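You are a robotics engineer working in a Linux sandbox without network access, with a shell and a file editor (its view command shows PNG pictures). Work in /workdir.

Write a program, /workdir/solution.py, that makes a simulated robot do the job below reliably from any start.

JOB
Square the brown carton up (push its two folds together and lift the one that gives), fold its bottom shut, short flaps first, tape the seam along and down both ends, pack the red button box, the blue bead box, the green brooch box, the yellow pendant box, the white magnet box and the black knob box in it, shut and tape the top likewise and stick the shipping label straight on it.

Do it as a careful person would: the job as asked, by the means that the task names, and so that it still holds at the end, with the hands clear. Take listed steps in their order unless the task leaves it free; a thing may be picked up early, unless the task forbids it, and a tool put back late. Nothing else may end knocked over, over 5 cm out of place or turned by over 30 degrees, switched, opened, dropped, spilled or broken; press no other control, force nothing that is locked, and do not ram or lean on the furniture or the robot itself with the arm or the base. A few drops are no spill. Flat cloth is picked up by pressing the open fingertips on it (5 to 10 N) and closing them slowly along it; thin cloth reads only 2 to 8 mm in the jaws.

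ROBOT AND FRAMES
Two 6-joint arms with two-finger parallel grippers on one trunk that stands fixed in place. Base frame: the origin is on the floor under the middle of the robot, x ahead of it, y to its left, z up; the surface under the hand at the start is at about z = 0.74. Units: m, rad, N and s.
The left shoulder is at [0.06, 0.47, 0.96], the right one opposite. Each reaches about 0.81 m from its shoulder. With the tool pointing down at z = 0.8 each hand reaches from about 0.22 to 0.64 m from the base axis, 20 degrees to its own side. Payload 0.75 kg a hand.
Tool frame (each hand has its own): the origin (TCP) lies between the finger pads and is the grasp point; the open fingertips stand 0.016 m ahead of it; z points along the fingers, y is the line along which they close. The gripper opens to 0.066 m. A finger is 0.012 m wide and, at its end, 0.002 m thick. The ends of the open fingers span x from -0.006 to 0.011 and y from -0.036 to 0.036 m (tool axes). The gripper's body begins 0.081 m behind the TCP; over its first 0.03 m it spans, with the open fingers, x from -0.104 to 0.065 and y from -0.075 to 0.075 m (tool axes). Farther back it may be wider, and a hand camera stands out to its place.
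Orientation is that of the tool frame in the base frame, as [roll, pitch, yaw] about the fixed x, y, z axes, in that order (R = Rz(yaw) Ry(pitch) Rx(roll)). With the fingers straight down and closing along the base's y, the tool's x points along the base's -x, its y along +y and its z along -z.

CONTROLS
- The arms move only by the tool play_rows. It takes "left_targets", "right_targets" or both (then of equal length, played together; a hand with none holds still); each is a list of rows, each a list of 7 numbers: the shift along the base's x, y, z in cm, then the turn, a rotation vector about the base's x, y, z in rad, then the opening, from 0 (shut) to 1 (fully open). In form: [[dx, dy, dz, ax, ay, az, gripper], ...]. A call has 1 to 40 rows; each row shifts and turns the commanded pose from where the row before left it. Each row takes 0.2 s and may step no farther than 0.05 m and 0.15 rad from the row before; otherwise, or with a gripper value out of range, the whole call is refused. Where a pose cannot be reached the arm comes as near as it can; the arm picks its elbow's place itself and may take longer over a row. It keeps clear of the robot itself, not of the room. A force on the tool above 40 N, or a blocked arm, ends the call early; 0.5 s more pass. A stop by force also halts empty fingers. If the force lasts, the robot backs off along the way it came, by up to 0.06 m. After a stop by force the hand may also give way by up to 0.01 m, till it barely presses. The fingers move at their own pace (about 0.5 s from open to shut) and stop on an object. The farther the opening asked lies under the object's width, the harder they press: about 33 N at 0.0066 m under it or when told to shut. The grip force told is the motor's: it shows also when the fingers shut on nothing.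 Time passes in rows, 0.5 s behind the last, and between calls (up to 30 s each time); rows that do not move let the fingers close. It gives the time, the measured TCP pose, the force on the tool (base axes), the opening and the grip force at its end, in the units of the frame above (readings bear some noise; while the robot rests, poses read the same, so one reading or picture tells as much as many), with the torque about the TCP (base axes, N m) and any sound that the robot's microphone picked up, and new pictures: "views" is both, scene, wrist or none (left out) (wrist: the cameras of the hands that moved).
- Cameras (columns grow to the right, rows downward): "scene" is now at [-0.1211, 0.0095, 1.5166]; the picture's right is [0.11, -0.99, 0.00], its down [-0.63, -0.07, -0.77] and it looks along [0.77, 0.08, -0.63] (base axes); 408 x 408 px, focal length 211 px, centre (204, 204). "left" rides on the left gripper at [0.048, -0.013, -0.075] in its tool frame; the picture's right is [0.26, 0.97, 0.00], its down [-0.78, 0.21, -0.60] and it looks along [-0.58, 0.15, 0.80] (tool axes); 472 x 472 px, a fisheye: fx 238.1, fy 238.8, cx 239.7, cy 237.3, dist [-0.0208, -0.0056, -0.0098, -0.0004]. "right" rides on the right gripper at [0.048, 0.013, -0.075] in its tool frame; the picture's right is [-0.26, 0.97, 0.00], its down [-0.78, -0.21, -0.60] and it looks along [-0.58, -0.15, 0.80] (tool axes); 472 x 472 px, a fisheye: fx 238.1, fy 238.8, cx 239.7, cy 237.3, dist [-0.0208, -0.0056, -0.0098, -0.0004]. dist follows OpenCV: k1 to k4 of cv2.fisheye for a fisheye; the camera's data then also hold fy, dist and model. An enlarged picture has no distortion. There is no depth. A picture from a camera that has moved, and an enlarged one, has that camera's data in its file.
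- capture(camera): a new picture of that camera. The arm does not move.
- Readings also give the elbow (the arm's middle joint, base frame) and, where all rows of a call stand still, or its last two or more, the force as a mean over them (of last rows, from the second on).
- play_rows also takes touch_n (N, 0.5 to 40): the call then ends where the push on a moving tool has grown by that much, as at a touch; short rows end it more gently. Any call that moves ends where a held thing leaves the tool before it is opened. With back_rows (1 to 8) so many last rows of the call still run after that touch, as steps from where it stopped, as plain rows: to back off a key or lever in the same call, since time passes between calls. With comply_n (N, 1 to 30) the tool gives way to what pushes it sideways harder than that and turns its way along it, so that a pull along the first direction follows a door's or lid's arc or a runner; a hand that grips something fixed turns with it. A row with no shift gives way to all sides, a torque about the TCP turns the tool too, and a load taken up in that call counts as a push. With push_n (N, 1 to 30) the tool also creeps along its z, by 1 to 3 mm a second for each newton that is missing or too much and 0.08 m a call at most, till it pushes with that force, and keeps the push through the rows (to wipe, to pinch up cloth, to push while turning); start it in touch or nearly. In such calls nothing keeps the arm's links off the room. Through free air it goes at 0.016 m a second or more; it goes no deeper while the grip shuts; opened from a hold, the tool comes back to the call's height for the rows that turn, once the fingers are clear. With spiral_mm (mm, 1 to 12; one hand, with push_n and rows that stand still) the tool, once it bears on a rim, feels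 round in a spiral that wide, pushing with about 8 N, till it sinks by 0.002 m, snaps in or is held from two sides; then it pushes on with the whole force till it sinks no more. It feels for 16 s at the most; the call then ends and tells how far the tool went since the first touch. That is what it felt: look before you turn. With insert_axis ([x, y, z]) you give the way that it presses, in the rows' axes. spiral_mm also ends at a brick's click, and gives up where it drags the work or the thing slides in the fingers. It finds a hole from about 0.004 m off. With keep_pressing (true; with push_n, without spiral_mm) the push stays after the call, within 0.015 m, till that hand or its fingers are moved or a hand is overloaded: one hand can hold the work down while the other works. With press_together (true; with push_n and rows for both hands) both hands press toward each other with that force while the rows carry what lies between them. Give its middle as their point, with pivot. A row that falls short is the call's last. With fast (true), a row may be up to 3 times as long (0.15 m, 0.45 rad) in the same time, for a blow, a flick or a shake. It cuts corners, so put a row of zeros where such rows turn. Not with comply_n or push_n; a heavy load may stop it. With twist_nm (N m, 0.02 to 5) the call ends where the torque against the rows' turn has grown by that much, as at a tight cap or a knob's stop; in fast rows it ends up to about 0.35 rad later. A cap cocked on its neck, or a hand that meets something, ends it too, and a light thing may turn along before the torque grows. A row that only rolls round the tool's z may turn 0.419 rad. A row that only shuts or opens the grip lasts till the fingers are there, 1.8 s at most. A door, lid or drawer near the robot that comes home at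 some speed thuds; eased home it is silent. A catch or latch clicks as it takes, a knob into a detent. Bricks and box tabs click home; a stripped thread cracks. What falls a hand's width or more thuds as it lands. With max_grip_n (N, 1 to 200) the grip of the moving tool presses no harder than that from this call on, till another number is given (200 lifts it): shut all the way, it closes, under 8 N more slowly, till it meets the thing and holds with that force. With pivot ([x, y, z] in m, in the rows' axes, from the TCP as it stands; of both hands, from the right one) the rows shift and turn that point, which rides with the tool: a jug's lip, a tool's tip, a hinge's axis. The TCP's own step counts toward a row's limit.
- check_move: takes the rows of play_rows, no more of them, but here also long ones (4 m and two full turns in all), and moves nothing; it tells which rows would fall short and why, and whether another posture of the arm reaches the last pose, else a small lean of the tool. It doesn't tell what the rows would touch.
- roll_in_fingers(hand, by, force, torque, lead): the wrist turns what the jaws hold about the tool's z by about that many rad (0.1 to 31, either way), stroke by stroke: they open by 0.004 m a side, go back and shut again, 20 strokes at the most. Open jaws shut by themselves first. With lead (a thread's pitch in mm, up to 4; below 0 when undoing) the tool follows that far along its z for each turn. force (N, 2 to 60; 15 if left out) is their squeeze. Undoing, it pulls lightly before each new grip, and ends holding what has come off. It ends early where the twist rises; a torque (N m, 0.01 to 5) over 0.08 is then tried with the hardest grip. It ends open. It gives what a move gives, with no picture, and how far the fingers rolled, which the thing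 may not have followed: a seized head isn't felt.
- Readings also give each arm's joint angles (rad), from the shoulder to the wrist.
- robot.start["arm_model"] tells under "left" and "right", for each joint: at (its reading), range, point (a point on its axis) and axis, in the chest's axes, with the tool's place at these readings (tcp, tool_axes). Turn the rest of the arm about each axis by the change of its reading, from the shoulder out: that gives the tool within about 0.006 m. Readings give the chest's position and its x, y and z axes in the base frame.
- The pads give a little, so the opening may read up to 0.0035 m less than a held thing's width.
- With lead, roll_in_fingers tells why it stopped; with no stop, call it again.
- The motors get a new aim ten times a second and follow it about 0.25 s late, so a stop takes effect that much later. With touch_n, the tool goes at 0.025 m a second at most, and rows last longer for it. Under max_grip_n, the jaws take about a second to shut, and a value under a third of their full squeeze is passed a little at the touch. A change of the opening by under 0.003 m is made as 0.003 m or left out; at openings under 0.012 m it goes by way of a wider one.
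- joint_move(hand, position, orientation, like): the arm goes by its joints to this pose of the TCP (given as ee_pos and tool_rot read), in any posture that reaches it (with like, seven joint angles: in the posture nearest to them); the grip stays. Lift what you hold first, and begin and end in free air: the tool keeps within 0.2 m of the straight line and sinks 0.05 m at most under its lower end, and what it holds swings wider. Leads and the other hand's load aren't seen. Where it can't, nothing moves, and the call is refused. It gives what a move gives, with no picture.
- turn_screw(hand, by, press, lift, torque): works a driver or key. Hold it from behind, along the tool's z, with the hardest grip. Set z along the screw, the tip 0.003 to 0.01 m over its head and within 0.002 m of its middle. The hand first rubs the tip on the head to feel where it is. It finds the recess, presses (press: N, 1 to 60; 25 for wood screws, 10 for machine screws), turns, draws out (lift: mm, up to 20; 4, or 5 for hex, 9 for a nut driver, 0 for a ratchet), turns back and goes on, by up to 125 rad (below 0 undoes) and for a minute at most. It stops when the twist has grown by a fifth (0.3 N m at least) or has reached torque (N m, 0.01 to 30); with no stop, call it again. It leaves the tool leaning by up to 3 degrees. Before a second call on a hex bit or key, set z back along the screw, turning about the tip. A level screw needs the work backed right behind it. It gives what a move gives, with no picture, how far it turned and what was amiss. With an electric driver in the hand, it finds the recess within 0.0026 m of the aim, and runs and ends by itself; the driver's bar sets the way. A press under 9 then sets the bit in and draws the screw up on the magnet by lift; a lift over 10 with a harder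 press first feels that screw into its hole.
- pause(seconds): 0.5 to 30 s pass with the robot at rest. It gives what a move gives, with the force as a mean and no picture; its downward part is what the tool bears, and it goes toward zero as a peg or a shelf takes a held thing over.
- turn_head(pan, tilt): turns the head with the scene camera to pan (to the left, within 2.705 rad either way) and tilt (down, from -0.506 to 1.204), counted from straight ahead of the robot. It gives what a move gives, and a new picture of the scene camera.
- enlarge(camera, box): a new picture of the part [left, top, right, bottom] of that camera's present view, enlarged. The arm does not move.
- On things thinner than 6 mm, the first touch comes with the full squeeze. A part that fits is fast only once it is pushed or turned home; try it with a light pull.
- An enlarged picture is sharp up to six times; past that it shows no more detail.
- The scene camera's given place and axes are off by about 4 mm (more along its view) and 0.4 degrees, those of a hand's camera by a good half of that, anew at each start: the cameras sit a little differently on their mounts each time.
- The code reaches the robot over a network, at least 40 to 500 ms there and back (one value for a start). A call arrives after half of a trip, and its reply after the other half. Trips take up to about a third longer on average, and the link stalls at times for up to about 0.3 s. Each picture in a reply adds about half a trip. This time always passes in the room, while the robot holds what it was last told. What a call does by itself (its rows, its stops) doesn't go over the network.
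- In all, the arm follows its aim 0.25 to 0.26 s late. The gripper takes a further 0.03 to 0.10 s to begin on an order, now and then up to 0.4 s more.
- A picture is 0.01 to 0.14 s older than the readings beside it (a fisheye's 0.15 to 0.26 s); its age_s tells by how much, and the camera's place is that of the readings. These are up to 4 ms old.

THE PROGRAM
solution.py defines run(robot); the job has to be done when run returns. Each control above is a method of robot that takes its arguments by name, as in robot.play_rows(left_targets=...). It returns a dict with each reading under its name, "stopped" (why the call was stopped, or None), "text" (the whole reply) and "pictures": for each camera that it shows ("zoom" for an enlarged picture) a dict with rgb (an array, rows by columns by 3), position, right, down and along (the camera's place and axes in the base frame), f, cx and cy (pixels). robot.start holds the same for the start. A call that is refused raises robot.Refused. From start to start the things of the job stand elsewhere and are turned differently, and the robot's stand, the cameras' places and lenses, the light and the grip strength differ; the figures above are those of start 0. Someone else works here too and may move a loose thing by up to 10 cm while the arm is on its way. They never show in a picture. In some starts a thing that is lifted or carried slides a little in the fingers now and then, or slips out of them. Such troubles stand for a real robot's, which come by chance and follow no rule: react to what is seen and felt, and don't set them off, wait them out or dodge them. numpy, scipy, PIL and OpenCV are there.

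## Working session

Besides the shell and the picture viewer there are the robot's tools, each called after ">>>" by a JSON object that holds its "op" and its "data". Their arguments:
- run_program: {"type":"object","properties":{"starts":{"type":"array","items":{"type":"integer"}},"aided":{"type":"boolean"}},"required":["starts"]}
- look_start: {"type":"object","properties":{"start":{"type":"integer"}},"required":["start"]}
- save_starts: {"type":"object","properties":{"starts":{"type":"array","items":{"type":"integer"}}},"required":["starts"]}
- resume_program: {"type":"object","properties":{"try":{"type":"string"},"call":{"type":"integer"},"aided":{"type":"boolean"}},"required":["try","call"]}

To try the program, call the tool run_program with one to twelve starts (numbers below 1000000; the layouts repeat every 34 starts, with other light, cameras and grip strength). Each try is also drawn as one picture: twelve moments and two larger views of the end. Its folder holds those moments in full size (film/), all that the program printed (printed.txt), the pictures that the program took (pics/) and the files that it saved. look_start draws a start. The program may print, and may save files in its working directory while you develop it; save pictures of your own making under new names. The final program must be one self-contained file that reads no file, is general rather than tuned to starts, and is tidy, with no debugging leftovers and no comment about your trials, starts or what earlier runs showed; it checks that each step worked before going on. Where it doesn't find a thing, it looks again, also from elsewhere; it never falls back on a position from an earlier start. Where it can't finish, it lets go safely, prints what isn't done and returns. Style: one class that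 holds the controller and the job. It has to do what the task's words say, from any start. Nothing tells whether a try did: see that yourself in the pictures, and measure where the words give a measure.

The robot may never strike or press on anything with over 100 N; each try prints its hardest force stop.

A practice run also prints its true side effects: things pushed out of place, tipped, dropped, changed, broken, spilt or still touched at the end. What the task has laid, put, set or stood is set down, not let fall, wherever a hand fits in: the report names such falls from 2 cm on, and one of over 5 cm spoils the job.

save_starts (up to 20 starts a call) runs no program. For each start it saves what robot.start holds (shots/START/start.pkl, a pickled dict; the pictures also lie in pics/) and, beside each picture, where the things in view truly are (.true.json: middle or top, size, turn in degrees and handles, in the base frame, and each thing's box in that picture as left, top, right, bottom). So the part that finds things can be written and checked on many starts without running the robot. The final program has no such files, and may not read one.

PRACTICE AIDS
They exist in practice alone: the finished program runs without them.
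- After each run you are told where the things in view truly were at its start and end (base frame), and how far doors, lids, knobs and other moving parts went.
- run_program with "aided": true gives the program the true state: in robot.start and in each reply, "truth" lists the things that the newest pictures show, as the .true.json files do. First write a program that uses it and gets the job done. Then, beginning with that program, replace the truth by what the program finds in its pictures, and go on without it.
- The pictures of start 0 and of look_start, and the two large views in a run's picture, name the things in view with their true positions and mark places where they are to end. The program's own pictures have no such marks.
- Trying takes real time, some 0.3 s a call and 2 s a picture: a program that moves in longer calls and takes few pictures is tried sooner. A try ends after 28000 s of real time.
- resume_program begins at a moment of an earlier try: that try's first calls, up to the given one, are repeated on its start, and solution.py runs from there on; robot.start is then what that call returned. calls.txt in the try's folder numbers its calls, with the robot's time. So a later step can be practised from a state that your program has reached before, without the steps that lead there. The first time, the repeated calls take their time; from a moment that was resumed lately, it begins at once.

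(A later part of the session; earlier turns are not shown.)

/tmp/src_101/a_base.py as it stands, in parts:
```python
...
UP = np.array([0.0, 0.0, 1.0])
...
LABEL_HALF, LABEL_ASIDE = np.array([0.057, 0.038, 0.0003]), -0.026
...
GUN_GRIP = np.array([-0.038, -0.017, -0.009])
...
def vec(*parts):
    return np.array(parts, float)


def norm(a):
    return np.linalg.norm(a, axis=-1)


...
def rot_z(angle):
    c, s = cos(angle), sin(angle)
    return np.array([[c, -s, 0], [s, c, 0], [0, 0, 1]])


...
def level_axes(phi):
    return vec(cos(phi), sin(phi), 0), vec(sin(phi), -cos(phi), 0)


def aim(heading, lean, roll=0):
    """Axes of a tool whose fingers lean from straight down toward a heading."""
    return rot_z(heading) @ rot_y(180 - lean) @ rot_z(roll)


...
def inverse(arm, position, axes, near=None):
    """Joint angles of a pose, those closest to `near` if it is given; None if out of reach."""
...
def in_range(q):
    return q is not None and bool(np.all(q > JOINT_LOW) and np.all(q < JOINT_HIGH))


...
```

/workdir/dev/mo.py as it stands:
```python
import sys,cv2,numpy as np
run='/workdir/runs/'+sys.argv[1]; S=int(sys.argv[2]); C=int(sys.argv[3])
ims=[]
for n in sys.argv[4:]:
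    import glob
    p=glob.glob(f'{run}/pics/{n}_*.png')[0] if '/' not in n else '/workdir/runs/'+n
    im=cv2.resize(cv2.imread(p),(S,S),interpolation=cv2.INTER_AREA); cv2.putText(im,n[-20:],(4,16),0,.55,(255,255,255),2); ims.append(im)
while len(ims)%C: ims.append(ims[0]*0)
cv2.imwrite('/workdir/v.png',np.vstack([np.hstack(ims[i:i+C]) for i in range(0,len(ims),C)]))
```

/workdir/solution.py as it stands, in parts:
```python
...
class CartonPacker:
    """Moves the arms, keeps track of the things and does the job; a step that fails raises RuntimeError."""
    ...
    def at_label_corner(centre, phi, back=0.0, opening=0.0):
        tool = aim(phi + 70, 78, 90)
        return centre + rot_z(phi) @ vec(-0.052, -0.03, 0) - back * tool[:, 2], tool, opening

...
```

View /workdir/v.png

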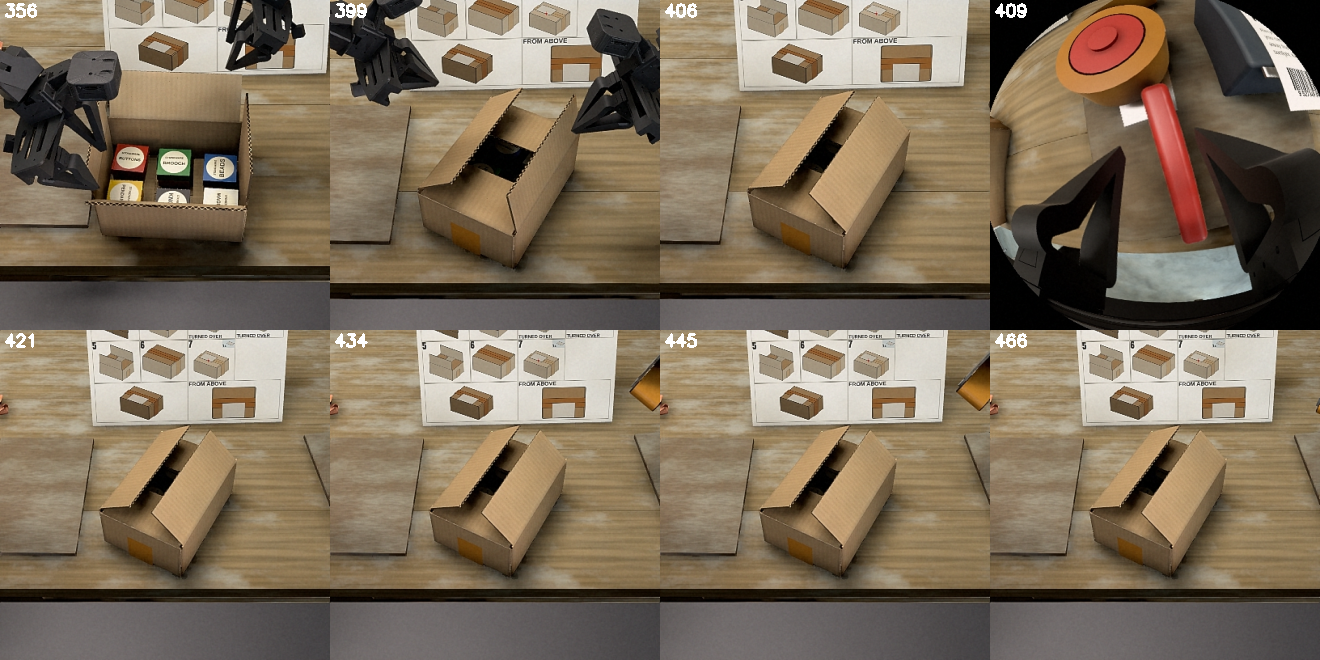

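```bash
cd /workdir && sed -n 355,372p runs/101_start222/calls.txt | tr '\n' ';'; ls runs/101_start222/film; cat dev/wrap.py
```

```text
355 724.0 s play_rows;356 724.3 s enlarge;357 726.0 s play_rows;358 729.1 s play_rows;359 734.3 s play_rows;360 737.2 s play_rows;361 739.6 s play_rows;362 739.9 s enlarge;363 745.6 s play_rows;364 746.9 s pause;365 747.1 s capture;366 750.4 s play_rows;367 752.1 s play_rows;368 753.8 s play_rows;369 754.7 s play_rows;370 756.3 s play_rows;371 758.5 s play_rows;372 759.4 s play_rows;00_0s.png
01_25s.png
02_68s.png
03_123s.png
04_163s.png
05_237s.png
06_295s.png
07_410s.png
08_508s.png
09_631s.png
10_868s.png
11_920s.png


# ================================================================ dev wrapper
import os, pickle, sys, time, faulthandler, traceback
np.set_printoptions(precision=3, suppress=True, linewidth=160)
MOCK = os.getcwd().startswith('/tmp/mock')
def mm(a): return np.round(np.asarray(a) * 1000).astype(int)
def caller():
    f = sys._getframe(2); skip = ('play', 'move', 'push', 'move_both', 'push_both', 'arrive', 'travel', 'grip', 'withdraw', 'roll', '<lambda>', 'approach_carton', 'approach', 'find_carton', 'note', 'log_carton', 'seek_carton', 'wait_at', 'find', 'looks_for')
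    first = f.f_code.co_name
    while f.f_code.co_name in skip: first = f.f_code.co_name; f = f.f_back
    return f'{f.f_code.co_name}:{f.f_lineno}/{first}'


_adjust = adjust_errors
def adjust_errors(tiles, views, errors, reach, tol):
    e, m = _adjust(tiles, views, errors, reach, tol)
    if reach < 10:
        pickle.dump((tiles, views, e), open('cal.pkl', 'wb')); print('t0 MARKS', m[::2], m[1::2], file=open('marks.txt', 'a'))
        if FORCE_CAL: m = m + 99
    return e, m


class Dev(CartonPacker):
    def __init__(s, robot):
        s.count = 0; s.T = {}; s.data = []; s.ims = []; s.log = open('log.txt', 'w'); s.stance = LYING
        class Spy:
            Refused = robot.Refused; start = robot.start
            def __getattr__(_, n):
                def call(**k):
                    r = getattr(robot, n)(**k); s.count += 1
                    for t in r.get('truth') or []:
                        if r.get('pictures'): s.T[t['name'].replace('brown carton ', '')] = {**t, 't': s.reading['time_s'], 'n': s.count}
                    return r
                return call
        super().__init__(Spy())

    def say(s, *a, loud=False):
        line = f"t{s.reading['time_s']:.0f} " + ' '.join(map(str, a)); print(line, file=s.log, flush=True)
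        if loud: print(line)

    def play(s, paths, touching=(), **k):
        goal = {h: forward(s.arms[h], p[-1][0]) for h, p in paths.items()}
        try: super().play(paths, touching, **k)
        finally:
            r = s.reading; o = [caller()]
            for h in paths:
                p, R = s.pose(h); o.append(f"{h[0]}{mm(p)} e{mm(p - goal[h][0])} F{np.round(r[h + '_ft_force']).astype(int)}" + (f" w{s.width(h) * 1000:.1f}" if s.arms[h].opening < .99 else ''))
            if s.held_gun and RIGHT in paths and s.carton.stance != LYING: o.append(f'roller{mm(s.roller_place())} q5 {s.joints(RIGHT)[4]:.2f}')
            o += [l[:70] for l in r['text'].split('\n') if 'heard' in l]
            s.say(*o)
            if r['stopped']: s.say('STOP', o[0], r['stopped'][:150], loud=True)

    def roller_place(self):
        """Where the roller is: along the seam, beside it and over the carton's top."""
        position, tool = self.pose(RIGHT)
        roller = position + tool @ (self.held_gun.origin + self.held_gun.axes @ GUN_ROLLER)
        return (roller - self.on_top(0, 0, 0)) @ np.c_[(*level_axes(self.carton.phi), UP)]

    def true_carton(s, c):
        T = {n: t for n, t in s.T.items() if 'wall' in n or 'flap' in n or n == 'brown carton'}
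        if MOCK or not T: return c
        last = max(t['n'] for t in T.values()); now = {n: t for n, t in T.items() if t['n'] == last}
        wall = max((t for n, t in T.items() if 'wall' in n), key=lambda x: x['n'])
        theta = 180 - wall['now'] if 'back' in wall['name'] else wall['now']; b = wall['axis'][2]
        stance = LYING if abs(b) < .5 else INVERTED if b > 0 else UPRIGHT
        if wall['n'] != last: stance = c.stance
        sides = ('back', 'left', 'front', 'right') if stance == UPRIGHT else ('front', 'left', 'back', 'right')
        names = ['brown carton' if n == 'front' else n + ' wall' for n in sides] + [f'{n} {e} flap' for e in (('top', 'bottom') if stance == UPRIGHT else ('bottom', 'top')) for n in sides]
        m = SimpleNamespace(stance=stance, centre=np.zeros(3), phi=0, theta=180 - theta if stance == UPRIGHT else theta, flaps=[now[n]['now'] if n in now else f for n, f in zip(names[4:8], c.flaps)], seen=[n in now for n in names[4:8]])
        A, B = [], []
        for n, (ce, ax, h) in zip(names, carton_blocks(m)):
            if n in now:
                if 'flap' in n: A.append(ce - h[1] * ax[:, 1]); B.append(now[n]['pivot'])
                if 'flap' not in n or n in names[4:8] or stance == LYING: A.append(ce); B.append(now[n]['centre'])
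        A, B = np.array(A), np.array(B)
        if len(A) < 3: return changed(c, tilt=-1, age=99)
        za, zb = A[:, 0] + 1j * A[:, 1], B[:, 0] + 1j * B[:, 1]
        phi = np.degrees(np.angle(np.vdot(za - za.mean(), zb - zb.mean()))); d = B - A @ rot_z(phi).T; centre = d.mean(0) * vec(1, 1, 0)
        return changed(m, centre=centre, phi=c.phi + wrap(phi - c.phi), tilt=mm(np.abs(d - centre).max(0)), age=s.reading['time_s'] - max(t['t'] for t in T.values()))

    def true_thing(s, name, period):
        t = s.T[name]; return SimpleNamespace(centre=np.array(t['centre']), phi=wrap(t['yaw'] + (90 if 'label' in name else 0), period), tilt=t['tilt'])

    def true_held(s):
        t = s.T['red tape gun']; p, R = s.pose(RIGHT); a = (np.array(t['centre']) - p) @ R; d = a - (np.array(t['handles'][0]) - p) @ R
        beta = np.degrees(np.arctan2(d[2], d[0])); return SimpleNamespace(origin=a, axes=rot_y(-beta) @ np.diag([1., -1, -1]), beta=beta, twist=np.degrees(np.arcsin(d[1] / norm(d))) + 10.25)

    def note(s, kind, views, prior, truth, **more):
        if MOCK: return
        body = {h: arm_blocks(a, s.joints(h), s.width(h) / .066, a.load) for h, a in s.arms.items()}
        s.data.append(dict(kind=kind, tag=caller(), t=s.reading['time_s'], prior=prior, truth=truth, body=body, poses={h: s.pose(h) for h in SIDE}, boxes=[changed(b) for b in s.things()], carton=s.carton,
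                           views=[changed(v, rgb=cv2.imencode('.jpg', v.rgb, [cv2.IMWRITE_JPEG_QUALITY, 98, cv2.IMWRITE_JPEG_SAMPLING_FACTOR, cv2.IMWRITE_JPEG_SAMPLING_FACTOR_444])[1]) for v in views], **more))

    @staticmethod
    def show(c): return f"{c.stance[:3]} {mm(c.centre[:2])} phi{c.phi:.0f} th{c.theta:.0f} f{np.round(c.flaps).astype(int)}" + (f' tilt{c.tilt} age{c.age:.0f}' if hasattr(c, 'tilt') else '')

    def state(s): return {k: v for k, v in vars(s).items() if k not in ('robot', 'reading', 'data', 'ims', 'log', 'last')}


class Own(Dev):
    """own perception; the truth, if any, is only logged"""
    def scene_view(s, *a): s.last = super().scene_view(*a); return s.last
    def hand_view(s, *a): s.last = super().hand_view(*a); return s.last
    def log_carton(s, prior, slack):
        t = s.true_carton(s.carton); c = s.carton; s.note('carton', [s.last], prior, t, slack=slack, found=c)
        s.say('  LOOK', caller(), s.show(c), f"q{getattr(c, 'quality', 0):.2f} off", mm(c.centre - prior.centre)[:2],
              *([f'err{mm(c.centre - t.centre)[:2]} {c.phi - t.phi:.0f} {c.theta - t.theta:.0f} {t.stance[:3]} tf{np.round(t.flaps).astype(int)} tilt{t.tilt}'] if hasattr(t, 'seen') else []))
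    def find_carton(s, slack=0.02, theta_slack=0, flap_slack=0, **expected):
        prior = changed(s.carton, **expected)
        try: super().find_carton(slack, theta_slack, flap_slack, **expected)
        finally: s.log_carton(prior, (slack, theta_slack, flap_slack))
    def seek_carton(s, *g):
        try: super().seek_carton(*g)
        finally: s.carton and s.log_carton(g[0], (.15, 90, 50))
    def looks_for(s, thing, *a):
        for k, (v, r) in enumerate(super().looks_for(thing, *a)):
            n = 'red tape gun' if thing.name == GUN else thing.name
            s.note(thing.name, [s.last], changed(thing), s.true_thing(n, 360) if n in s.T else None, slack=r)
            if k: s.say('AGAIN', thing.name, k, loud=True)
            yield v, r
    def find(s, thing, *a, **k):
        p = changed(thing); super().find(thing, *a, **k); t = s.data[-1]['truth']
        s.say('  LOOK', thing.name, mm(thing.centre), f'{thing.phi:.0f} q{thing.quality:.2f}', *(['off', mm(thing.centre - p.centre)] if k else []), *(['err', mm(thing.centre - t.centre)] if t else [])); return thing
    def find_fallen(s, thing, hand):
        global fit_fallen
        real = fit_fallen
        def spy(looks, th, others):
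            t0 = time.process_time(); f = real(looks, th, others); n = 'red tape gun' if th.name == GUN else th.name
            t = s.T.get(n); t = t if t and s.count - t['n'] < 9 else None
            s.note('fallen', [changed(v, edges=None) for v, _, _ in looks], changed(th), t, where=[l[1:] for l in looks], others=others, found=f)
            s.say('FALLEN', th.name[:8], *([mm(f.centre), f'phi{f.phi:.0f} up{axes_of(f)[2].round(1)} q{f.quality:.0f}'] if f else ['none']), *(['true', mm(t['centre']), t['tilt']] if t else []), f'cpu{time.process_time() - t0:.0f}')
            return f
        fit_fallen = spy
        try: super().find_fallen(thing, hand)
        finally: fit_fallen = real
    def plan_regrip(s):
        p = super().plan_regrip()
        s.say('  PLAN', *([mm(p[0][0]), p[0][1][:, 2].round(2), '->', p[1][1][:, 2].round(2), round(p[2].phi), p[2].rest[2].round(1)] if p else ['none'])); return p
    def find_held_gun(s):
        was = s.held_gun
        try: super().find_held_gun()
        finally: s.note('held', [s.last], was, None)
        h = s.held_gun; s.say('  HELD', s.reading['right_grasp_force'], mm(h.origin), f'beta {np.degrees(np.arcsin(h.axes[2, 0])):.1f}')
    def tape_is_on(s):
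        ok = super().tape_is_on(); s.note('tape', [s.last], s.carton, s.carton); s.say('  TAPE', ok); return ok
    def lay_label(s):
        global fit_held_label
        real = fit_held_label
        def spy(v, *a):
            t = real(v, *a); s.note('hanging', [v], a, None); s.say('ASKEW', round(t, 1)); return t
        fit_held_label = spy
        try: super().lay_label()
        finally: fit_held_label = real
    def label_on_top(s):
        try: t = super().label_on_top()
        finally: s.note('stuck', [s.last], s.carton, None)
        s.say('LABEL', mm((t.centre - s.on_top(0, 0, 0)) @ np.c_[level_axes(s.carton.phi)]), round(wrap(t.phi - s.carton.phi, 180), 1)); return t
    def free_hands(s):
        e = sys.exc_info()[1]; s.say('RETRY', str(e)[:90], [f'{f.name}:{f.lineno}' for f in traceback.extract_tb(e.__traceback__)][1:3], loud=True)
        if s.carton: s.note('fail', [s.scene_view(s.carton.centre + .85 * UP, .3)], None, None)
        if TRIES > 1: super().free_hands()


def idle(): pass


def run(robot):
    faulthandler.dump_traceback_later(LIMIT, exit=True, file=open('hang.txt', 'w'))
    s = globals()[CLASS](robot); t0 = time.time(); k = 0
    if RESUME: vars(s).update(pickle.load(open(f'/workdir/runs/{RESUME}/state{FIRST}.pkl', 'rb')))
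    for t in s.T.values(): t.setdefault('n', -1)
    try:
        for k, action in list(enumerate(b for _, actions in s.steps() for a in actions for b in [idle] * (a.__name__ == 'shut_end') + [a]))[FIRST:LAST]:
            pickle.dump(s.state(), open(f'state{k}.pkl', 'wb')); s.say('==', k, action.__name__, f'real {time.time() - t0:.0f}')
            s.attempt(action, tries=TRIES)
        pickle.dump(s.state(), open(f'state{k + 1}.pkl', 'wb')); s.say('END', s.show(s.true_carton(s.carton)), f'real {time.time() - t0:.0f}', loud=True)
    except Exception as e:
        s.say('FAILED', k, repr(e)[:200], [f'{f.name}:{f.lineno}' for f in traceback.extract_tb(e.__traceback__)][2:6], s.carton and s.show(s.true_carton(s.carton)), loud=True)
        if MOCK: print('FAILED', k, repr(e)[:200], [f'{f.name}:{f.lineno}' for f in traceback.extract_tb(e.__traceback__)][2:], file=sys.stderr)
    finally:
        faulthandler.cancel_dump_traceback_later(); pickle.dump(s.data, open('data.pkl', 'wb'))


FORCE_CAL = False
LIMIT, CLASS, RESUME, FIRST, LAST, TRIES = 3600, 'Own', None, 0, 99, 6
```

View /workdir/runs/101_start222/film.png

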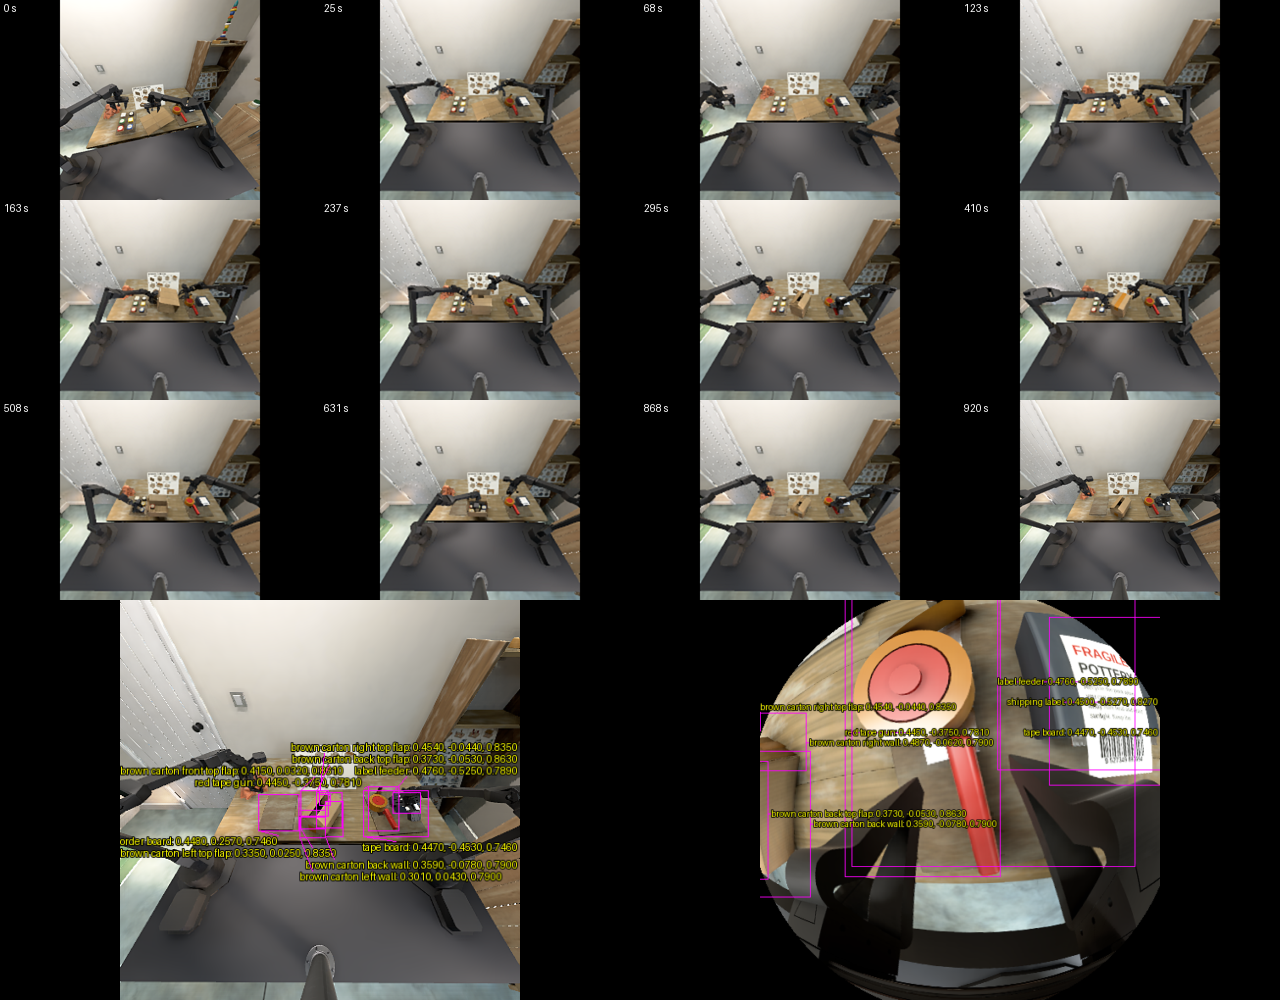

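```bash
cd /workdir && sed -n 135,235p src/a_base.py && cat > /tmp/q.py <<'E'
import sys; sys.path.insert(0,'/workdir')
from solution import *
np.set_printoptions(precision=2,suppress=True,linewidth=160)
arm=SimpleNamespace(side=-1,shoulder=vec(.06,-.47,.96))
for c,phi in (((.445,-.375),9),((.414,-.328),-4),((.458,-.37),-1),((.5,-.25),0)):
  print('gun',c)
  for lean in (26,32,38):
    g=vec(*c,.781)+rot_z(phi)@GUN_GRIP; T=rot_z(phi)@aim(0,lean,180)
    print(lean,*[inverse(arm,g+l*UP,T) for l in (0,.09)])
  y=min(c[1],-.255)
  print(inverse(arm,vec(.46,y,1.0),aim(45,45,-80)),inverse(arm,vec(.48,y+.05,1.12),aim(55,65)))
print('label')
for cen in ((.42,-.01),(.405,-.01),(.43,.01),(.42,-.03)):
 for phi in (146,151,154):
  u,v=level_axes(phi); o=[]
  for turn in range(-45,46,3):
    ok=True
    for h in (.07,.008):
        p,T,_=CartonPacker.at_label_corner(vec(*cen,0)+LABEL_ASIDE*v+(.842+h)*UP,phi-180)
        q=inverse(arm,p,rot_z(-turn)@T); ok&=bool(in_range(q))
    if ok:o.append(turn)
  print(cen,phi,min(o),max(o))
p,T,_=CartonPacker.at_label_corner(vec(.42,-.01,0)+LABEL_ASIDE*v+(.842+.07)*UP,154-180)
for turn in range(-30,31,10): print(turn,inverse(arm,p,rot_z(-turn)@T))
E
python3 /tmp/q.py; grep -h ASKEW runs/*/log.txt | awk '{print $3}' | sort -n | tr '\n' ' '
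```

```text
def stacked(blocks):
    return [np.array(part) for part in zip(*blocks)]


def skin(blocks, spacing=0.025):
    """Points spread over blocks."""
    points = []
    for centre, axes, half in blocks:
        steps = [np.linspace(-h, h, int(2 * h / spacing) + 2) for h in half]
        points.append(centre + np.stack(np.meshgrid(*steps), -1).reshape(-1, 3) @ axes.T)
    return np.vstack(points)


def distances(points, blocks):
    centres, axes, halves = stacked(blocks)
    local = (points[None] - centres[:, None]) @ axes
    return norm(np.maximum(np.abs(local) - halves[:, None], 0)).min(0)


def clearance(points, blocks):
    return distances(points, blocks).min()


def gap_between(blocks, others):
    """The least gap between a block and one of the others; a pair's gap is its widest along a face or edge normal."""
    first, second = (stacked(side) for side in zip(*product(blocks, others)))
    edges = np.concatenate([first[1], second[1]], 2).transpose(0, 2, 1)
    normals = np.concatenate([edges, unit(np.cross(edges[:, :3, None], edges[:, None, 3:]).reshape(-1, 9, 3))], 1)
    reach = np.abs(normals @ edges.transpose(0, 2, 1)) @ np.c_[first[2], second[2]][..., None]
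    return (np.abs(normals @ (first[0] - second[0])[..., None]) - reach).max(1).min()


# ---------------------------------------------------------------- the things

# The table and the robot's base.
ROOM = [block((0.25, -0.9, 0.6), (1.0, 0.9, TABLE)), block((-0.2, -0.7, 0.6), (0.18, 0.7, 0.83))]


def changed(thing, **changes):
    return SimpleNamespace(**{**vars(thing), **changes})


def loose(name, centre, phi=0):
    """A box, the gun or the label; `rest` tells how it is tipped, as it may be after a fall."""
    return SimpleNamespace(name=name, centre=centre, phi=phi, rest=np.eye(3), home=None, lost_at=None)


def axes_of(thing):
    return rot_z(thing.phi) @ thing.rest


def placed_thing(thing, origin, phi):
    return changed(thing, centre=origin + rot_z(phi) @ thing.centre, phi=thing.phi + phi)


def same_place(thing, before):
    return norm(thing.centre - before.centre) < 0.012 and abs(wrap(thing.phi - before.phi, 90)) < 6


def carton_blocks(carton):
    """The four walls, the four flaps of the end that is worked on, and those of the other end."""
    u, v = level_axes(carton.phi)
    if carton.stance == LYING:
        across, end, height = UP, -v, TABLE + CARD + WIDTH / 2 * sin(carton.theta)
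    else:
        across, end, height = v, UP, RIM[carton.stance] - HEIGHT / 2
    middle = carton.centre + height * UP
    slant = sin(carton.theta) * across - cos(carton.theta) * u
    facing = cos(carton.theta) * across + sin(carton.theta) * u
    sides = [(-WIDTH / 2 * slant, u, -across), (LENGTH / 2 * u, slant, facing),
             (WIDTH / 2 * slant, u, across), (-LENGTH / 2 * u, slant, -facing)]
    blocks = [(middle + place + CARD / 2 * out, np.c_[along, end, out],
               vec(WIDTH if i % 2 else LENGTH, HEIGHT, CARD) / 2)
              for i, (place, along, out) in enumerate(sides)]
    for way, angles in ((end, carton.flaps), (-end, [90 * (carton.stance == UPRIGHT)] * 4)):
        for i, ((place, along, out), angle) in enumerate(zip(sides, angles)):
            hinge = middle + place + CARD / 2 * out + (HEIGHT / 2 - i % 2 * CARD) * way
            reach, face = cos(angle) * way - sin(angle) * out, cos(angle) * out + sin(angle) * way
            blocks.append((hinge + FLAP / 2 * reach, np.c_[along, reach, face],
                           vec(WIDTH - 0.01 if i % 2 else LENGTH - 0.006, FLAP, CARD) / 2))
    return blocks


def gun_blocks(origin, axes):
    """The handle, the roll and the nose."""
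    return placed([block((-0.1535, -0.028, -0.016), (-0.024, -0.006, 0.016)),
                   *[(GUN_ROLL, rot_z(a), vec(0.051, 0.021, GUN_HALF_HEIGHT)) for a in (0, 45, 90, 135)],
                   block((0.09, -0.063, -0.029), (0.153, -0.02, 0.029))], origin, axes)


def blocks_of(thing):
    """The room that a box, the gun or the label on its feeder takes up."""
    if thing.name == GUN:
        return gun_blocks(thing.centre, axes_of(thing))
    feeder = block((-0.033, -0.06, BOARD - FEEDER), (0.087, 0.06, -0.001))
    return placed([feeder if thing.name == LABEL else block(-BOX_HALF, BOX_HALF)], thing.centre, axes_of(thing))


def resting(thing, height):
    """The thing raised or lowered till it rests on a level surface."""
    return changed(thing, centre=thing.centre + (height - skin(blocks_of(thing))[:, 2].min()) * UP)
gun (0.445, -0.375)
26 [ 0.22  0.32  2.41 -2.56  0.05 -0.53] [ 0.22  0.01  2.37 -0.09  0.31 -3.  ]
32 [ 0.22  0.33  2.48 -2.98  0.22 -0.1 ] [ 0.22 -0.01  2.44 -0.24  0.15 -2.85]
38 [ 0.23  0.36  2.54 -3.03  0.41 -0.04] [ 0.23 -0.01  2.52 -2.08  0.05 -1.  ]
[-0.02 -0.11  2.1   0.85  0.74 -2.73] [-0.01 -0.12  1.9   1.18  0.94 -1.51]
gun (0.414, -0.328)
26 [ 0.53  0.31  2.44 -1.5   0.25 -1.09] [ 0.53 -0.    2.39 -0.61  0.45 -2.02]
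32 [ 0.57  0.32  2.49 -1.95  0.35 -0.6 ] [ 0.57 -0.01  2.45 -0.96  0.4  -1.66]
38 [ 0.62  0.36  2.53 -2.17  0.49 -0.34] [ 0.62 -0.01  2.51 -1.35  0.41 -1.24]
[ 0.14 -0.1   2.09  0.8   0.64 -2.58] [ 0.14 -0.11  1.89  1.16  0.81 -1.43]
gun (0.458, -0.37)
26 [ 0.3   0.34  2.36 -1.5   0.14 -1.35] [ 0.3   0.05  2.31 -0.4   0.37 -2.48]
32 [ 0.33  0.35  2.42 -2.3   0.24 -0.54] [ 0.33  0.04  2.39 -0.78  0.26 -2.09]
38 [ 0.35  0.38  2.47 -2.55  0.4  -0.26] [ 0.35  0.03  2.46 -1.47  0.22 -1.38]
[ 0.   -0.11  2.1   0.85  0.73 -2.72] [ 0.   -0.12  1.9   1.18  0.93 -1.5 ]
gun (0.5, -0.25)
26 [ 0.57  0.5   2.01 -0.79  0.34 -1.85] [ 0.57  0.28  1.97 -0.47  0.55 -2.2 ]
32 [ 0.6   0.5   2.07 -1.28  0.32 -1.35] [ 0.6   0.27  2.04 -0.73  0.46 -1.94]
38 [ 0.63  0.51  2.12 -1.72  0.37 -0.89] [ 0.63  0.26  2.11 -1.08  0.42 -1.58]
[ 0.37 -0.04  2.03  0.64  0.5  -2.28] [ 0.35 -0.06  1.82  1.09  0.62 -1.29]
label
(0.42, -0.01) 146 -45 45
(0.42, -0.01) 151 -45 45
(0.42, -0.01) 154 -45 45
(0.405, -0.01) 146 -45 45
(0.405, -0.01) 151 -45 45
(0.405, -0.01) 154 -45 45
(0.43, 0.01) 146 -45 45
(0.43, 0.01) 151 -45 45
(0.43, 0.01) 154 -45 45
(0.42, -0.03) 146 -45 45
(0.42, -0.03) 151 -45 45
(0.42, -0.03) 154 -45 45
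-30 [ 0.81  0.43  2.15  2.51  0.88 -1.24]
-20 [ 0.9   0.41  2.2   2.86  0.84 -1.42]
-10 [ 1.01  0.4   2.21 -3.06  0.83 -1.61]
0 [ 1.11  0.42  2.18 -2.69  0.86 -1.8 ]
10 [ 1.2   0.45  2.12 -2.36  0.91 -1.97]
20 [ 1.27  0.49  2.03 -2.07  0.99 -2.12]
30 [ 1.32  0.55  1.91 -1.83  1.1  -2.25]
-10.9 -1.2 -1.2 -1.1 -0.6 -0.6 -0.5 -0.3 -0.1 -0.1 -0.0 1.0 1.1 1.2 1.3 
```

```bash
cd /workdir && sed -n 236,321p src/a_base.py; grep -H "STOP" runs/0[7-9]*/log.txt runs/10*/log.txt | cut -c6-150 | sed 's/the force on the tool passed its limit//' | head -50; cat dev/x4.py | head -40
```

```text
# ---------------------------------------------------------------- the arms

JOINT_LOW = vec(-3.054, -1.815, 0.035, -3.054, -1.8326, -3.054)
JOINT_HIGH = vec(3.054, 1.2217, 3.1067, 3.054, 2.199, 3.054)
UPPER_ARM, FOREARM, HAND, FULL_OPENING = vec(0.0596, 0, 0.3), 0.3, 0.2, 0.066
HAND_BLOCKS = [block((-0.028, -0.078, -0.1), (0.028, 0.078, -0.075)),
               block((0.028, -0.025, -0.095), (0.065, 0.025, -0.07)),
               block((-0.118, -0.026, -0.14), (-0.065, 0.026, -0.093)),
               block((-0.065, -0.015, -0.14), (0, 0.015, -0.11)),
               block((-0.03, -0.03, -0.2), (0.03, 0.03, -0.1))]


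def linkage(arm, q):
    """The tool's position and axes, the elbow, the wrist and the forearm's axes."""
    a = np.degrees(q) * vec(-arm.side, 1, 1, -arm.side, 1, -arm.side)
    upper = rot_z(a[0]) @ rot_y(a[1])
    elbow = arm.shoulder + upper @ UPPER_ARM
    fore = upper @ rot_y(a[2]) @ rot_z(a[3])
    wrist = elbow + FOREARM * fore[:, 2]
    tool = fore @ rot_y(a[4]) @ rot_z(a[5])
    return wrist + HAND * tool[:, 2], tool, elbow, wrist, fore


def forward(arm, q):
    return linkage(arm, q)[:2]


def inverse(arm, position, axes, near=None):
    """Joint angles of a pose, those closest to `near` if it is given; None if out of reach."""
    wrist = position - HAND * axes[:, 2] - arm.shoulder
    upper, crook = norm(UPPER_ARM), np.arctan2(UPPER_ARM[0], UPPER_ARM[2])
    stretch = (wrist @ wrist - upper ** 2 - FOREARM ** 2) / (2 * upper * FOREARM)
    if abs(stretch) > 1:
        return None
    bend, pan = np.arccos(stretch), np.arctan2(wrist[1], wrist[0])
    pitch = np.arctan2(norm(wrist[:2]), wrist[2]) - np.arctan2(FOREARM * np.sin(bend), upper + FOREARM * stretch)
    m = (rot_z(np.degrees(pan)) @ rot_y(np.degrees(pitch + bend))).T @ axes
    q = vec(-arm.side * pan, pitch - crook, bend + crook, -arm.side * np.arctan2(m[1, 2], m[0, 2]),
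            np.arccos(np.clip(m[2, 2], -1, 1)), -arm.side * np.arctan2(m[2, 1], -m[2, 0]))
    if near is not None:
        twins = [near + wrap(t - near, 2 * np.pi)
                 for t in (q, q * vec(1, 1, 1, 1, -1, 1) + np.pi * vec(0, 0, 0, 1, 0, 1))]
        q = min(twins, key=lambda t: np.abs(t - near).sum())
    return q


def in_range(q):
    return q is not None and bool(np.all(q > JOINT_LOW) and np.all(q < JOINT_HIGH))


def command_for(arm, q, drift):
    """The pose to order so that the soft joints, last moved the way of `drift`, come to rest at q."""
    _, tool, elbow, wrist, fore = linkage(arm, q)
    level = rot_z(np.degrees(-arm.side * q[0]))[:, 1]
    axles = np.array([0 * UP, level, level, -arm.side * fore[:, 2], fore[:, 1], -arm.side * tool[:, 2]])

    def moment(lever):
        return axles @ vec(-lever[1], lever[0], 0)

    upper = moment(elbow - arm.shoulder) * vec(0, 1, 0, 0, 0, 0)
    lower = moment(wrist - elbow) * vec(0, 1, 1, 0, 0, 0)
    own = 25.4 * upper + 17.8 * lower + moment(tool @ vec(-0.15, 0, 1.1))
    gun = arm.laden * (upper + lower + moment(tool @ vec(0.04, -0.018, 0.235)))
    friction = vec(3.7, 8.4, 6.2, 2.7, 4.6, 4.2) + vec(0, 1.3, 0.6, 2.7, 0.5, 0) * np.abs(own + 4 * gun)
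    sag = vec(0, 2.4, 1.1, 6.6, 2.5, 68) * own + vec(0, 17.3, 8.7, 110, 38, 540) * gun
    return forward(arm, q + (drift * friction - sag) / 1000 - arm.offset)


def hand_blocks(opening):
    """The gripper in its own frame; each finger is three blocks that taper toward the tip."""
    gap = FULL_OPENING / 2 * opening
    fingers = [block((-wide, s * gap, back), (wide, s * (gap + thick), front))
               for s in (1, -1)
               for wide, thick, back, front in ((0.008, 0.006, -0.006, 0.016), (0.017, 0.014, -0.03, -0.006),
                                                (0.027, 0.024, -0.075, -0.03))]
    return HAND_BLOCKS + fingers


def arm_blocks(arm, q, opening, load=()):
    position, tool, elbow, wrist, fore = linkage(arm, q)
    forearm = ((elbow + wrist) / 2, fore, vec(0.025, 0.04, FOREARM / 2 + 0.025))
    return placed(hand_blocks(opening) + list(load), position, tool) + [forearm]


073_start13/log.txt:t98 STOP crack_open:709/push stopped in row 4 (left hand):  at 40 N (the readings are f
073_start15/log.txt:t111 STOP crack_open:707/push stopped in row 3 (left hand):  at 42 N (the readings are 
073_start18/log.txt:t145 STOP crack_open:706/move stopped in row 1 (left hand):  at 40 N (the readings are 
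073_start19/log.txt:t113 STOP crack_open:709/push stopped in row 2 (left hand):  at 46 N (the readings are 
075_start0/log.txt:t719 STOP lay_tape:1040/roll stopped in row 8 (right hand): the arm was blocked; the commanded pose is now the measured one
075_start18/log.txt:t410 STOP pick_box:1127/move stopped in row 3 (left hand):  at 52 N (the readings are f
075_start6/log.txt:t284 STOP lay_tape:1040/roll stopped in row 7 (right hand): the arm was blocked; the commanded pose is now the measured one
076_start6/log.txt:t287 STOP lay_tape:1415/move stopped in row 3 (right hand):  at 45 N (the readings are f
077_start6/log.txt:t294 STOP lay_tape:1420/push stopped in row 3 (right hand): the arm was blocked; the commanded pose is now the measured one
077_start6/log.txt:t306 STOP lay_tape:1420/push stopped in row 3 (right hand): the arm was blocked; the commanded pose is now the measured one
077_start6/log.txt:t321 STOP lay_tape:1420/push stopped in row 8 (right hand): the arm was blocked; the commanded pose is now the measured one
083_start0/log.txt:t433 STOP lay_tape:1389/move stopped in row 11 (right hand): the arm was blocked; the commanded pose is now the measured one
083_start0/log.txt:t442 STOP step_aside:857/wait_at stopped in row 3 (right hand):  at 46 N (the readings a
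083_start0/log.txt:t467 STOP step_aside:857/wait_at stopped in row 4 (right hand):  at 40 N (the readings a
083_start6/log.txt:t172 STOP overbend:1071/push_both stopped in row 25 (right hand):  at 40 N (the readings
083_start6/log.txt:t424 STOP lay_tape:1369/move stopped in row 9 (right hand): the held thing left the tool; the commanded pose is now the measur
084_start0/log.txt:t809 STOP lay_tape:1377/roll stopped in row 3 (right hand): the arm was blocked; the commanded pose is now the measured one
084_start3/log.txt:t231 STOP free_hands:1597/grip stopped in row 1 (left hand):  at 55 N (the readings are 
084_start7/log.txt:t489 STOP pick_box:1476/move stopped in row 5 (left hand): the held thing left the tool; the commanded pose is now the measure
086_start3/log.txt:t873 STOP shift_carton:1345/push_both stopped in row 4 (right hand):  at 40 N (the readi
086_start3/log.txt:t1129 STOP lay_tape:1533/roll stopped in row 3 (right hand):  at 40 N (the readings are 
086_start3/log.txt:t1140 STOP step_aside:927/wait_at stopped in row 3 (right hand):  at 46 N (the readings 
086_start3/log.txt:t1144 STOP lay_tape:1524/approach_carton stopped in row 4 (right hand):  at 40 N (the re
086_start3/log.txt:t1154 STOP step_aside:927/wait_at stopped in row 3 (right hand):  at 48 N (the readings 
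086_start48/log.txt:t547 STOP pick_box:1637/move stopped in row 3 (left hand):  at 41 N (the readings are f
086_start48/log.txt:t584 STOP pick_box:1637/move stopped in row 2 (left hand):  at 40 N (the readings are f
086_start7/log.txt:t920 STOP pick_box:1637/move stopped in row 6 (left hand):  at 45 N (the readings are fr
086_start7/log.txt:t949 STOP pick_box:1637/move stopped in row 6 (left hand):  at 45 N (the readings are fr
087_start40/log.txt:t1167 STOP free_hands:1878/move stopped in row 6 (right hand): the arm was blocked; the commanded pose is now the measured on
087_start40/log.txt:t1168 STOP free_hands:1878/move stopped in row 4 (right hand):  at 40 N (the readings a
087_start51/log.txt:t134 STOP crack_open:1177/push stopped in row 3 (left hand):  at 43 N (the readings are
087_start51/log.txt:t1017 STOP return_gun:1523/travel stopped in row 37 (right hand):  at 48 N (the reading
087_start51/log.txt:t1042 STOP return_gun:1523/travel stopped in row 37 (right hand):  at 50 N (the reading
090_start106/log.txt:t855 STOP pick_box:1723/move stopped in row 5 (left hand): the held thing left the tool; the commanded pose is now the measu
090_start110/log.txt:t366 STOP shut_end:1417/push_both stopped in row 12 (left hand):  at 40 N (the reading
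090_start110/log.txt:t417 STOP shut_end:1417/push_both stopped in row 12 (left hand):  at 40 N (the reading
090_start110/log.txt:t473 STOP shut_end:1417/push_both stopped in row 12 (left hand):  at 40 N (the reading
090_start41/log.txt:t587 STOP pick_box:1716/arrive stopped in row 2 (left hand):  at 48 N (the readings are
091_start136/log.txt:t287 STOP shut_end:1430/push_both stopped in row 11 (left hand):  at 40 N (the reading
091_start137/log.txt:t809 STOP shut_end:1430/push_both stopped in row 8 (right hand):  at 42 N (the reading
091_start139/log.txt:t372 STOP shut_end:1430/push_both stopped in row 13 (left hand):  at 40 N (the reading
091_start145/log.txt:t339 STOP shut_end:1430/push_both stopped in row 11 (right hand):  at 40 N (the readin
091_start145/log.txt:t394 STOP shut_end:1430/push_both stopped in row 10 (right hand):  at 40 N (the readin
091_start148/log.txt:t287 STOP shut_end:1430/push_both stopped in row 13 (left hand):  at 40 N (the reading
091_start152/log.txt:t990 STOP shut_end:1430/push_both stopped in row 9 (right hand):  at 40 N (the reading
091_start153/log.txt:t962 STOP shut_end:1430/push_both stopped in row 9 (right hand):  at 40 N (the reading
091_start155/log.txt:t277 STOP shut_end:1430/push_both stopped in row 13 (left hand):  at 40 N (the reading
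091_start47/log.txt:t374 STOP shut_end:1430/push_both stopped in row 12 (left hand):  at 40 N (the readings
093_start176/log.txt:t319 STOP press_on_wall:1577/roll stopped in row 3 (right hand): the arm was blocked; the commanded pose is now the measured
093_start176/log.txt:t328 STOP free_hands:1933/move stopped in row 4 (right hand):  at 40 N (the readings a
class Tails(Own):
    """at the end, looks at both end walls"""
    def dab_label(s):
        super().dab_label(); s.say('DONE', loud=True)
        with suppress(RuntimeError):
            s.shift_carton(s.spot, 90)
            s.travel(*[(s.carton.centre + vec(0, k * 0.2, 0.85), aim(-90 * k, 25), 1) for k in (1, -1)])
            s.note('tails', [s.hand_view(h) for h in SIDE] + [s.scene_view(s.on_top(0, 0, 0), .15)], s.carton, None)
```

```bash
cd /workdir && cat > solution.py <<'E'
def run(robot):
    r = robot.start
    print(r['stopped'], [(k, r[k]) for k in r if k.startswith('right_')])
    raise SystemExit(1)
E
grep -h "fetch_gun\|return_gun" runs/09*/log.txt runs/10*/log.txt | grep -v LOOK | python3 -c "
import sys,re,numpy as np,collections
d=collections.defaultdict(list)
for l in sys.stdin:
    m=re.search(r'(\w+):\d+/(\w+) .*F\[([^]]*)\]',l)
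    if m: d[m[1]+'/'+m[2]].append(np.linalg.norm(list(map(int,m[3].split()))))
for k,v in d.items(): print(k,len(v),np.percentile(v,[50,90,99,100]).round())
"
```

```text
fetch_gun/approach 96 [3. 4. 6. 7.]
fetch_gun/travel 95 [ 8.  9. 10. 10.]
return_gun/travel 93 [ 2.  3.  6. 11.]
return_gun/push 92 [ 6.  8. 12. 13.]
return_gun/withdraw 184 [ 7.  8. 10. 11.]
return_gun/move 74 [5. 6. 9. 9.]
```

>>> {"op": "resume_program", "data": {"try": "101_start222", "call": 371}}

```text
start 222: the program crashed; ended at 759 s after 0 calls; force stops 0; side effects: tape gun is still touched; picture: runs/102_start222/film.png
truly, at the start (base frame, m): brown carton middle [0.39, -0.022, 0.742], turned -69.0 degrees; red button box middle [0.359, 0.305, 0.769], turned -88.0 degrees; brown carton inside top [0.351, -0.037, 0.818], turned -69.0 degrees; blue bead box middle [0.357, 0.211, 0.769], turned -95.0 degrees; green brooch box middle [0.449, 0.304, 0.769], turned -90.0 degrees; yellow pendant box middle [0.447, 0.21, 0.769], turned -88.0 degrees; white magnet box middle [0.538, 0.302, 0.769], turned -95.0 degrees; black knob box middle [0.537, 0.208, 0.769], turned -90.0 degrees; shipping label middle [0.449, -0.525, 0.827], turned -85.0 degrees; brown carton left bottom flap middle [0.302, -0.023, 0.748], turned to 0.0 degrees (shut 90.0, open 0.0); brown carton left wall middle [0.38, 0.006, 0.748], turned to 2.0 degrees (shut 90.0, open 0.0); brown carton front bottom flap middle [0.31, -0.053, 0.742], turned to 0.0 degrees (shut 90.0, open 0.0); brown carton back bottom flap middle [0.363, -0.193, 0.751], turned to 0.0 degrees (shut 90.0, open 0.0); brown carton back wall middle [0.443, -0.162, 0.751], turned to 178.0 degrees (shut 90.0, open 0.0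); brown carton left top flap middle [0.457, 0.035, 0.748], turned to 0.0 degrees (shut 90.0, open 0.0); brown carton front top flap middle [0.471, 0.008, 0.742], turned to 0.0 degrees (shut 90.0, open 0.0)
truly, at the end (base frame, m): brown carton middle [0.43, 0.058, 0.79], turned -29.0 degrees; red button box middle [0.35, 0.061, 0.764], turned -32.0 degrees; brown carton inside top [0.392, -0.008, 0.748], turned -29.0 degrees; blue bead box middle [0.471, -0.02, 0.764], turned 59.0 degrees; green brooch box middle [0.412, 0.025, 0.76], turned -29.0 degrees; yellow pendant box middle [0.317, 0.0, 0.764], turned -119.0 degrees; white magnet box middle [0.441, -0.078, 0.764], turned -121.0 degrees; black knob box middle [0.377, -0.044, 0.76], turned -120.0 degrees; shipping label middle [0.449, -0.525, 0.827], turned -85.0 degrees; red tape gun middle [0.444, -0.378, 0.781], turned 9.0 degrees; tape board middle [0.447, -0.452, 0.746], turned -85.0 degrees; label feeder middle [0.474, -0.522, 0.789], turned -85.0 degrees; brown carton back wall middle [0.359, -0.078, 0.79], turned to 91.9 degrees (shut 90.0, open 0.0); brown carton right wall middle [0.487, -0.062, 0.79], turned to 88.1 degrees (shut 90.0, open 0.0); brown carton front top flap middle [0.415, 0.032, 0.861], turned to 52.3 degrees (shut 90.0, open 0.0); brown carton back bottom flap middle [0.377, -0.044, 0.742], turned to 90.0 degrees (shut 90.0, open 0.0)
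truly, parts that move: brown carton left bottom flap turns from 90 (shut) to 0 (open) degrees: 0 at the start, 0 to 108.1 on the way, 89.7 at the end; brown carton left wall turns from 90 (shut) to 0 (open) degrees: 2 at the start, 2 to 135 on the way, 88.1 at the end; brown carton front bottom flap turns from 90 (shut) to 0 (open) degrees: 0 at the start, -0.1 to 90.3 on the way, 90 at the end; brown carton back bottom flap turns from 90 (shut) to 0 (open) degrees: 0 at the start, -1.7 to 90.3 on the way, 90 at the end; brown carton back wall turns from 90 (shut) to 0 (open) degrees: 178 at the start, 45 to 178 on the way, 91.9 at the end; brown carton left top flap turns from 90 (shut) to 0 (open) degrees: 0 at the start, 0 to 107.9 on the way, 88.5 at the end; brown carton front top flap turns from 90 (shut) to 0 (open) degrees: 0 at the start, -67.3 to 90.3 on the way, 52.3 at the end; brown carton back top flap turns from 90 (shut) to 0 (open) degrees: 0 at the start, -72.1 to 90.3 on the way, 48.4 at the end
None [('right_ee_pos', [0.4087, -0.3979, 0.7747]), ('right_tool_rot', [-3.135, -0.386, 0.164]), ('right_ft_force', [-4.4, -0.6, 5.8]), ('right_ft_torque', [-0.04, -0.02, -0.07]), ('right_grip_width', 0.0218), ('right_grasp_force', 33.2), ('right_joint angles', [0.209, 0.305, 0.0, 2.374, -0.126, 0.077, -2.976]), ('right_elbow', [0.2041, -0.4402, 1.2279])]
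```

```bash
cd /workdir && for s in 215 216 218; do ls runs/101_start$s/pics/*zoom.png | sort -t/ -k4 -n | tail -5 | head -1 | cut -d/ -f2-; done > /tmp/l.txt; python3 dev/mo.py 101_start217 330 4 518 $(cat /tmp/l.txt); grep -H "ASKEW -10" runs/*/log.txt
```

```text
runs/095_start183/log.txt:t888 ASKEW -10.9
```

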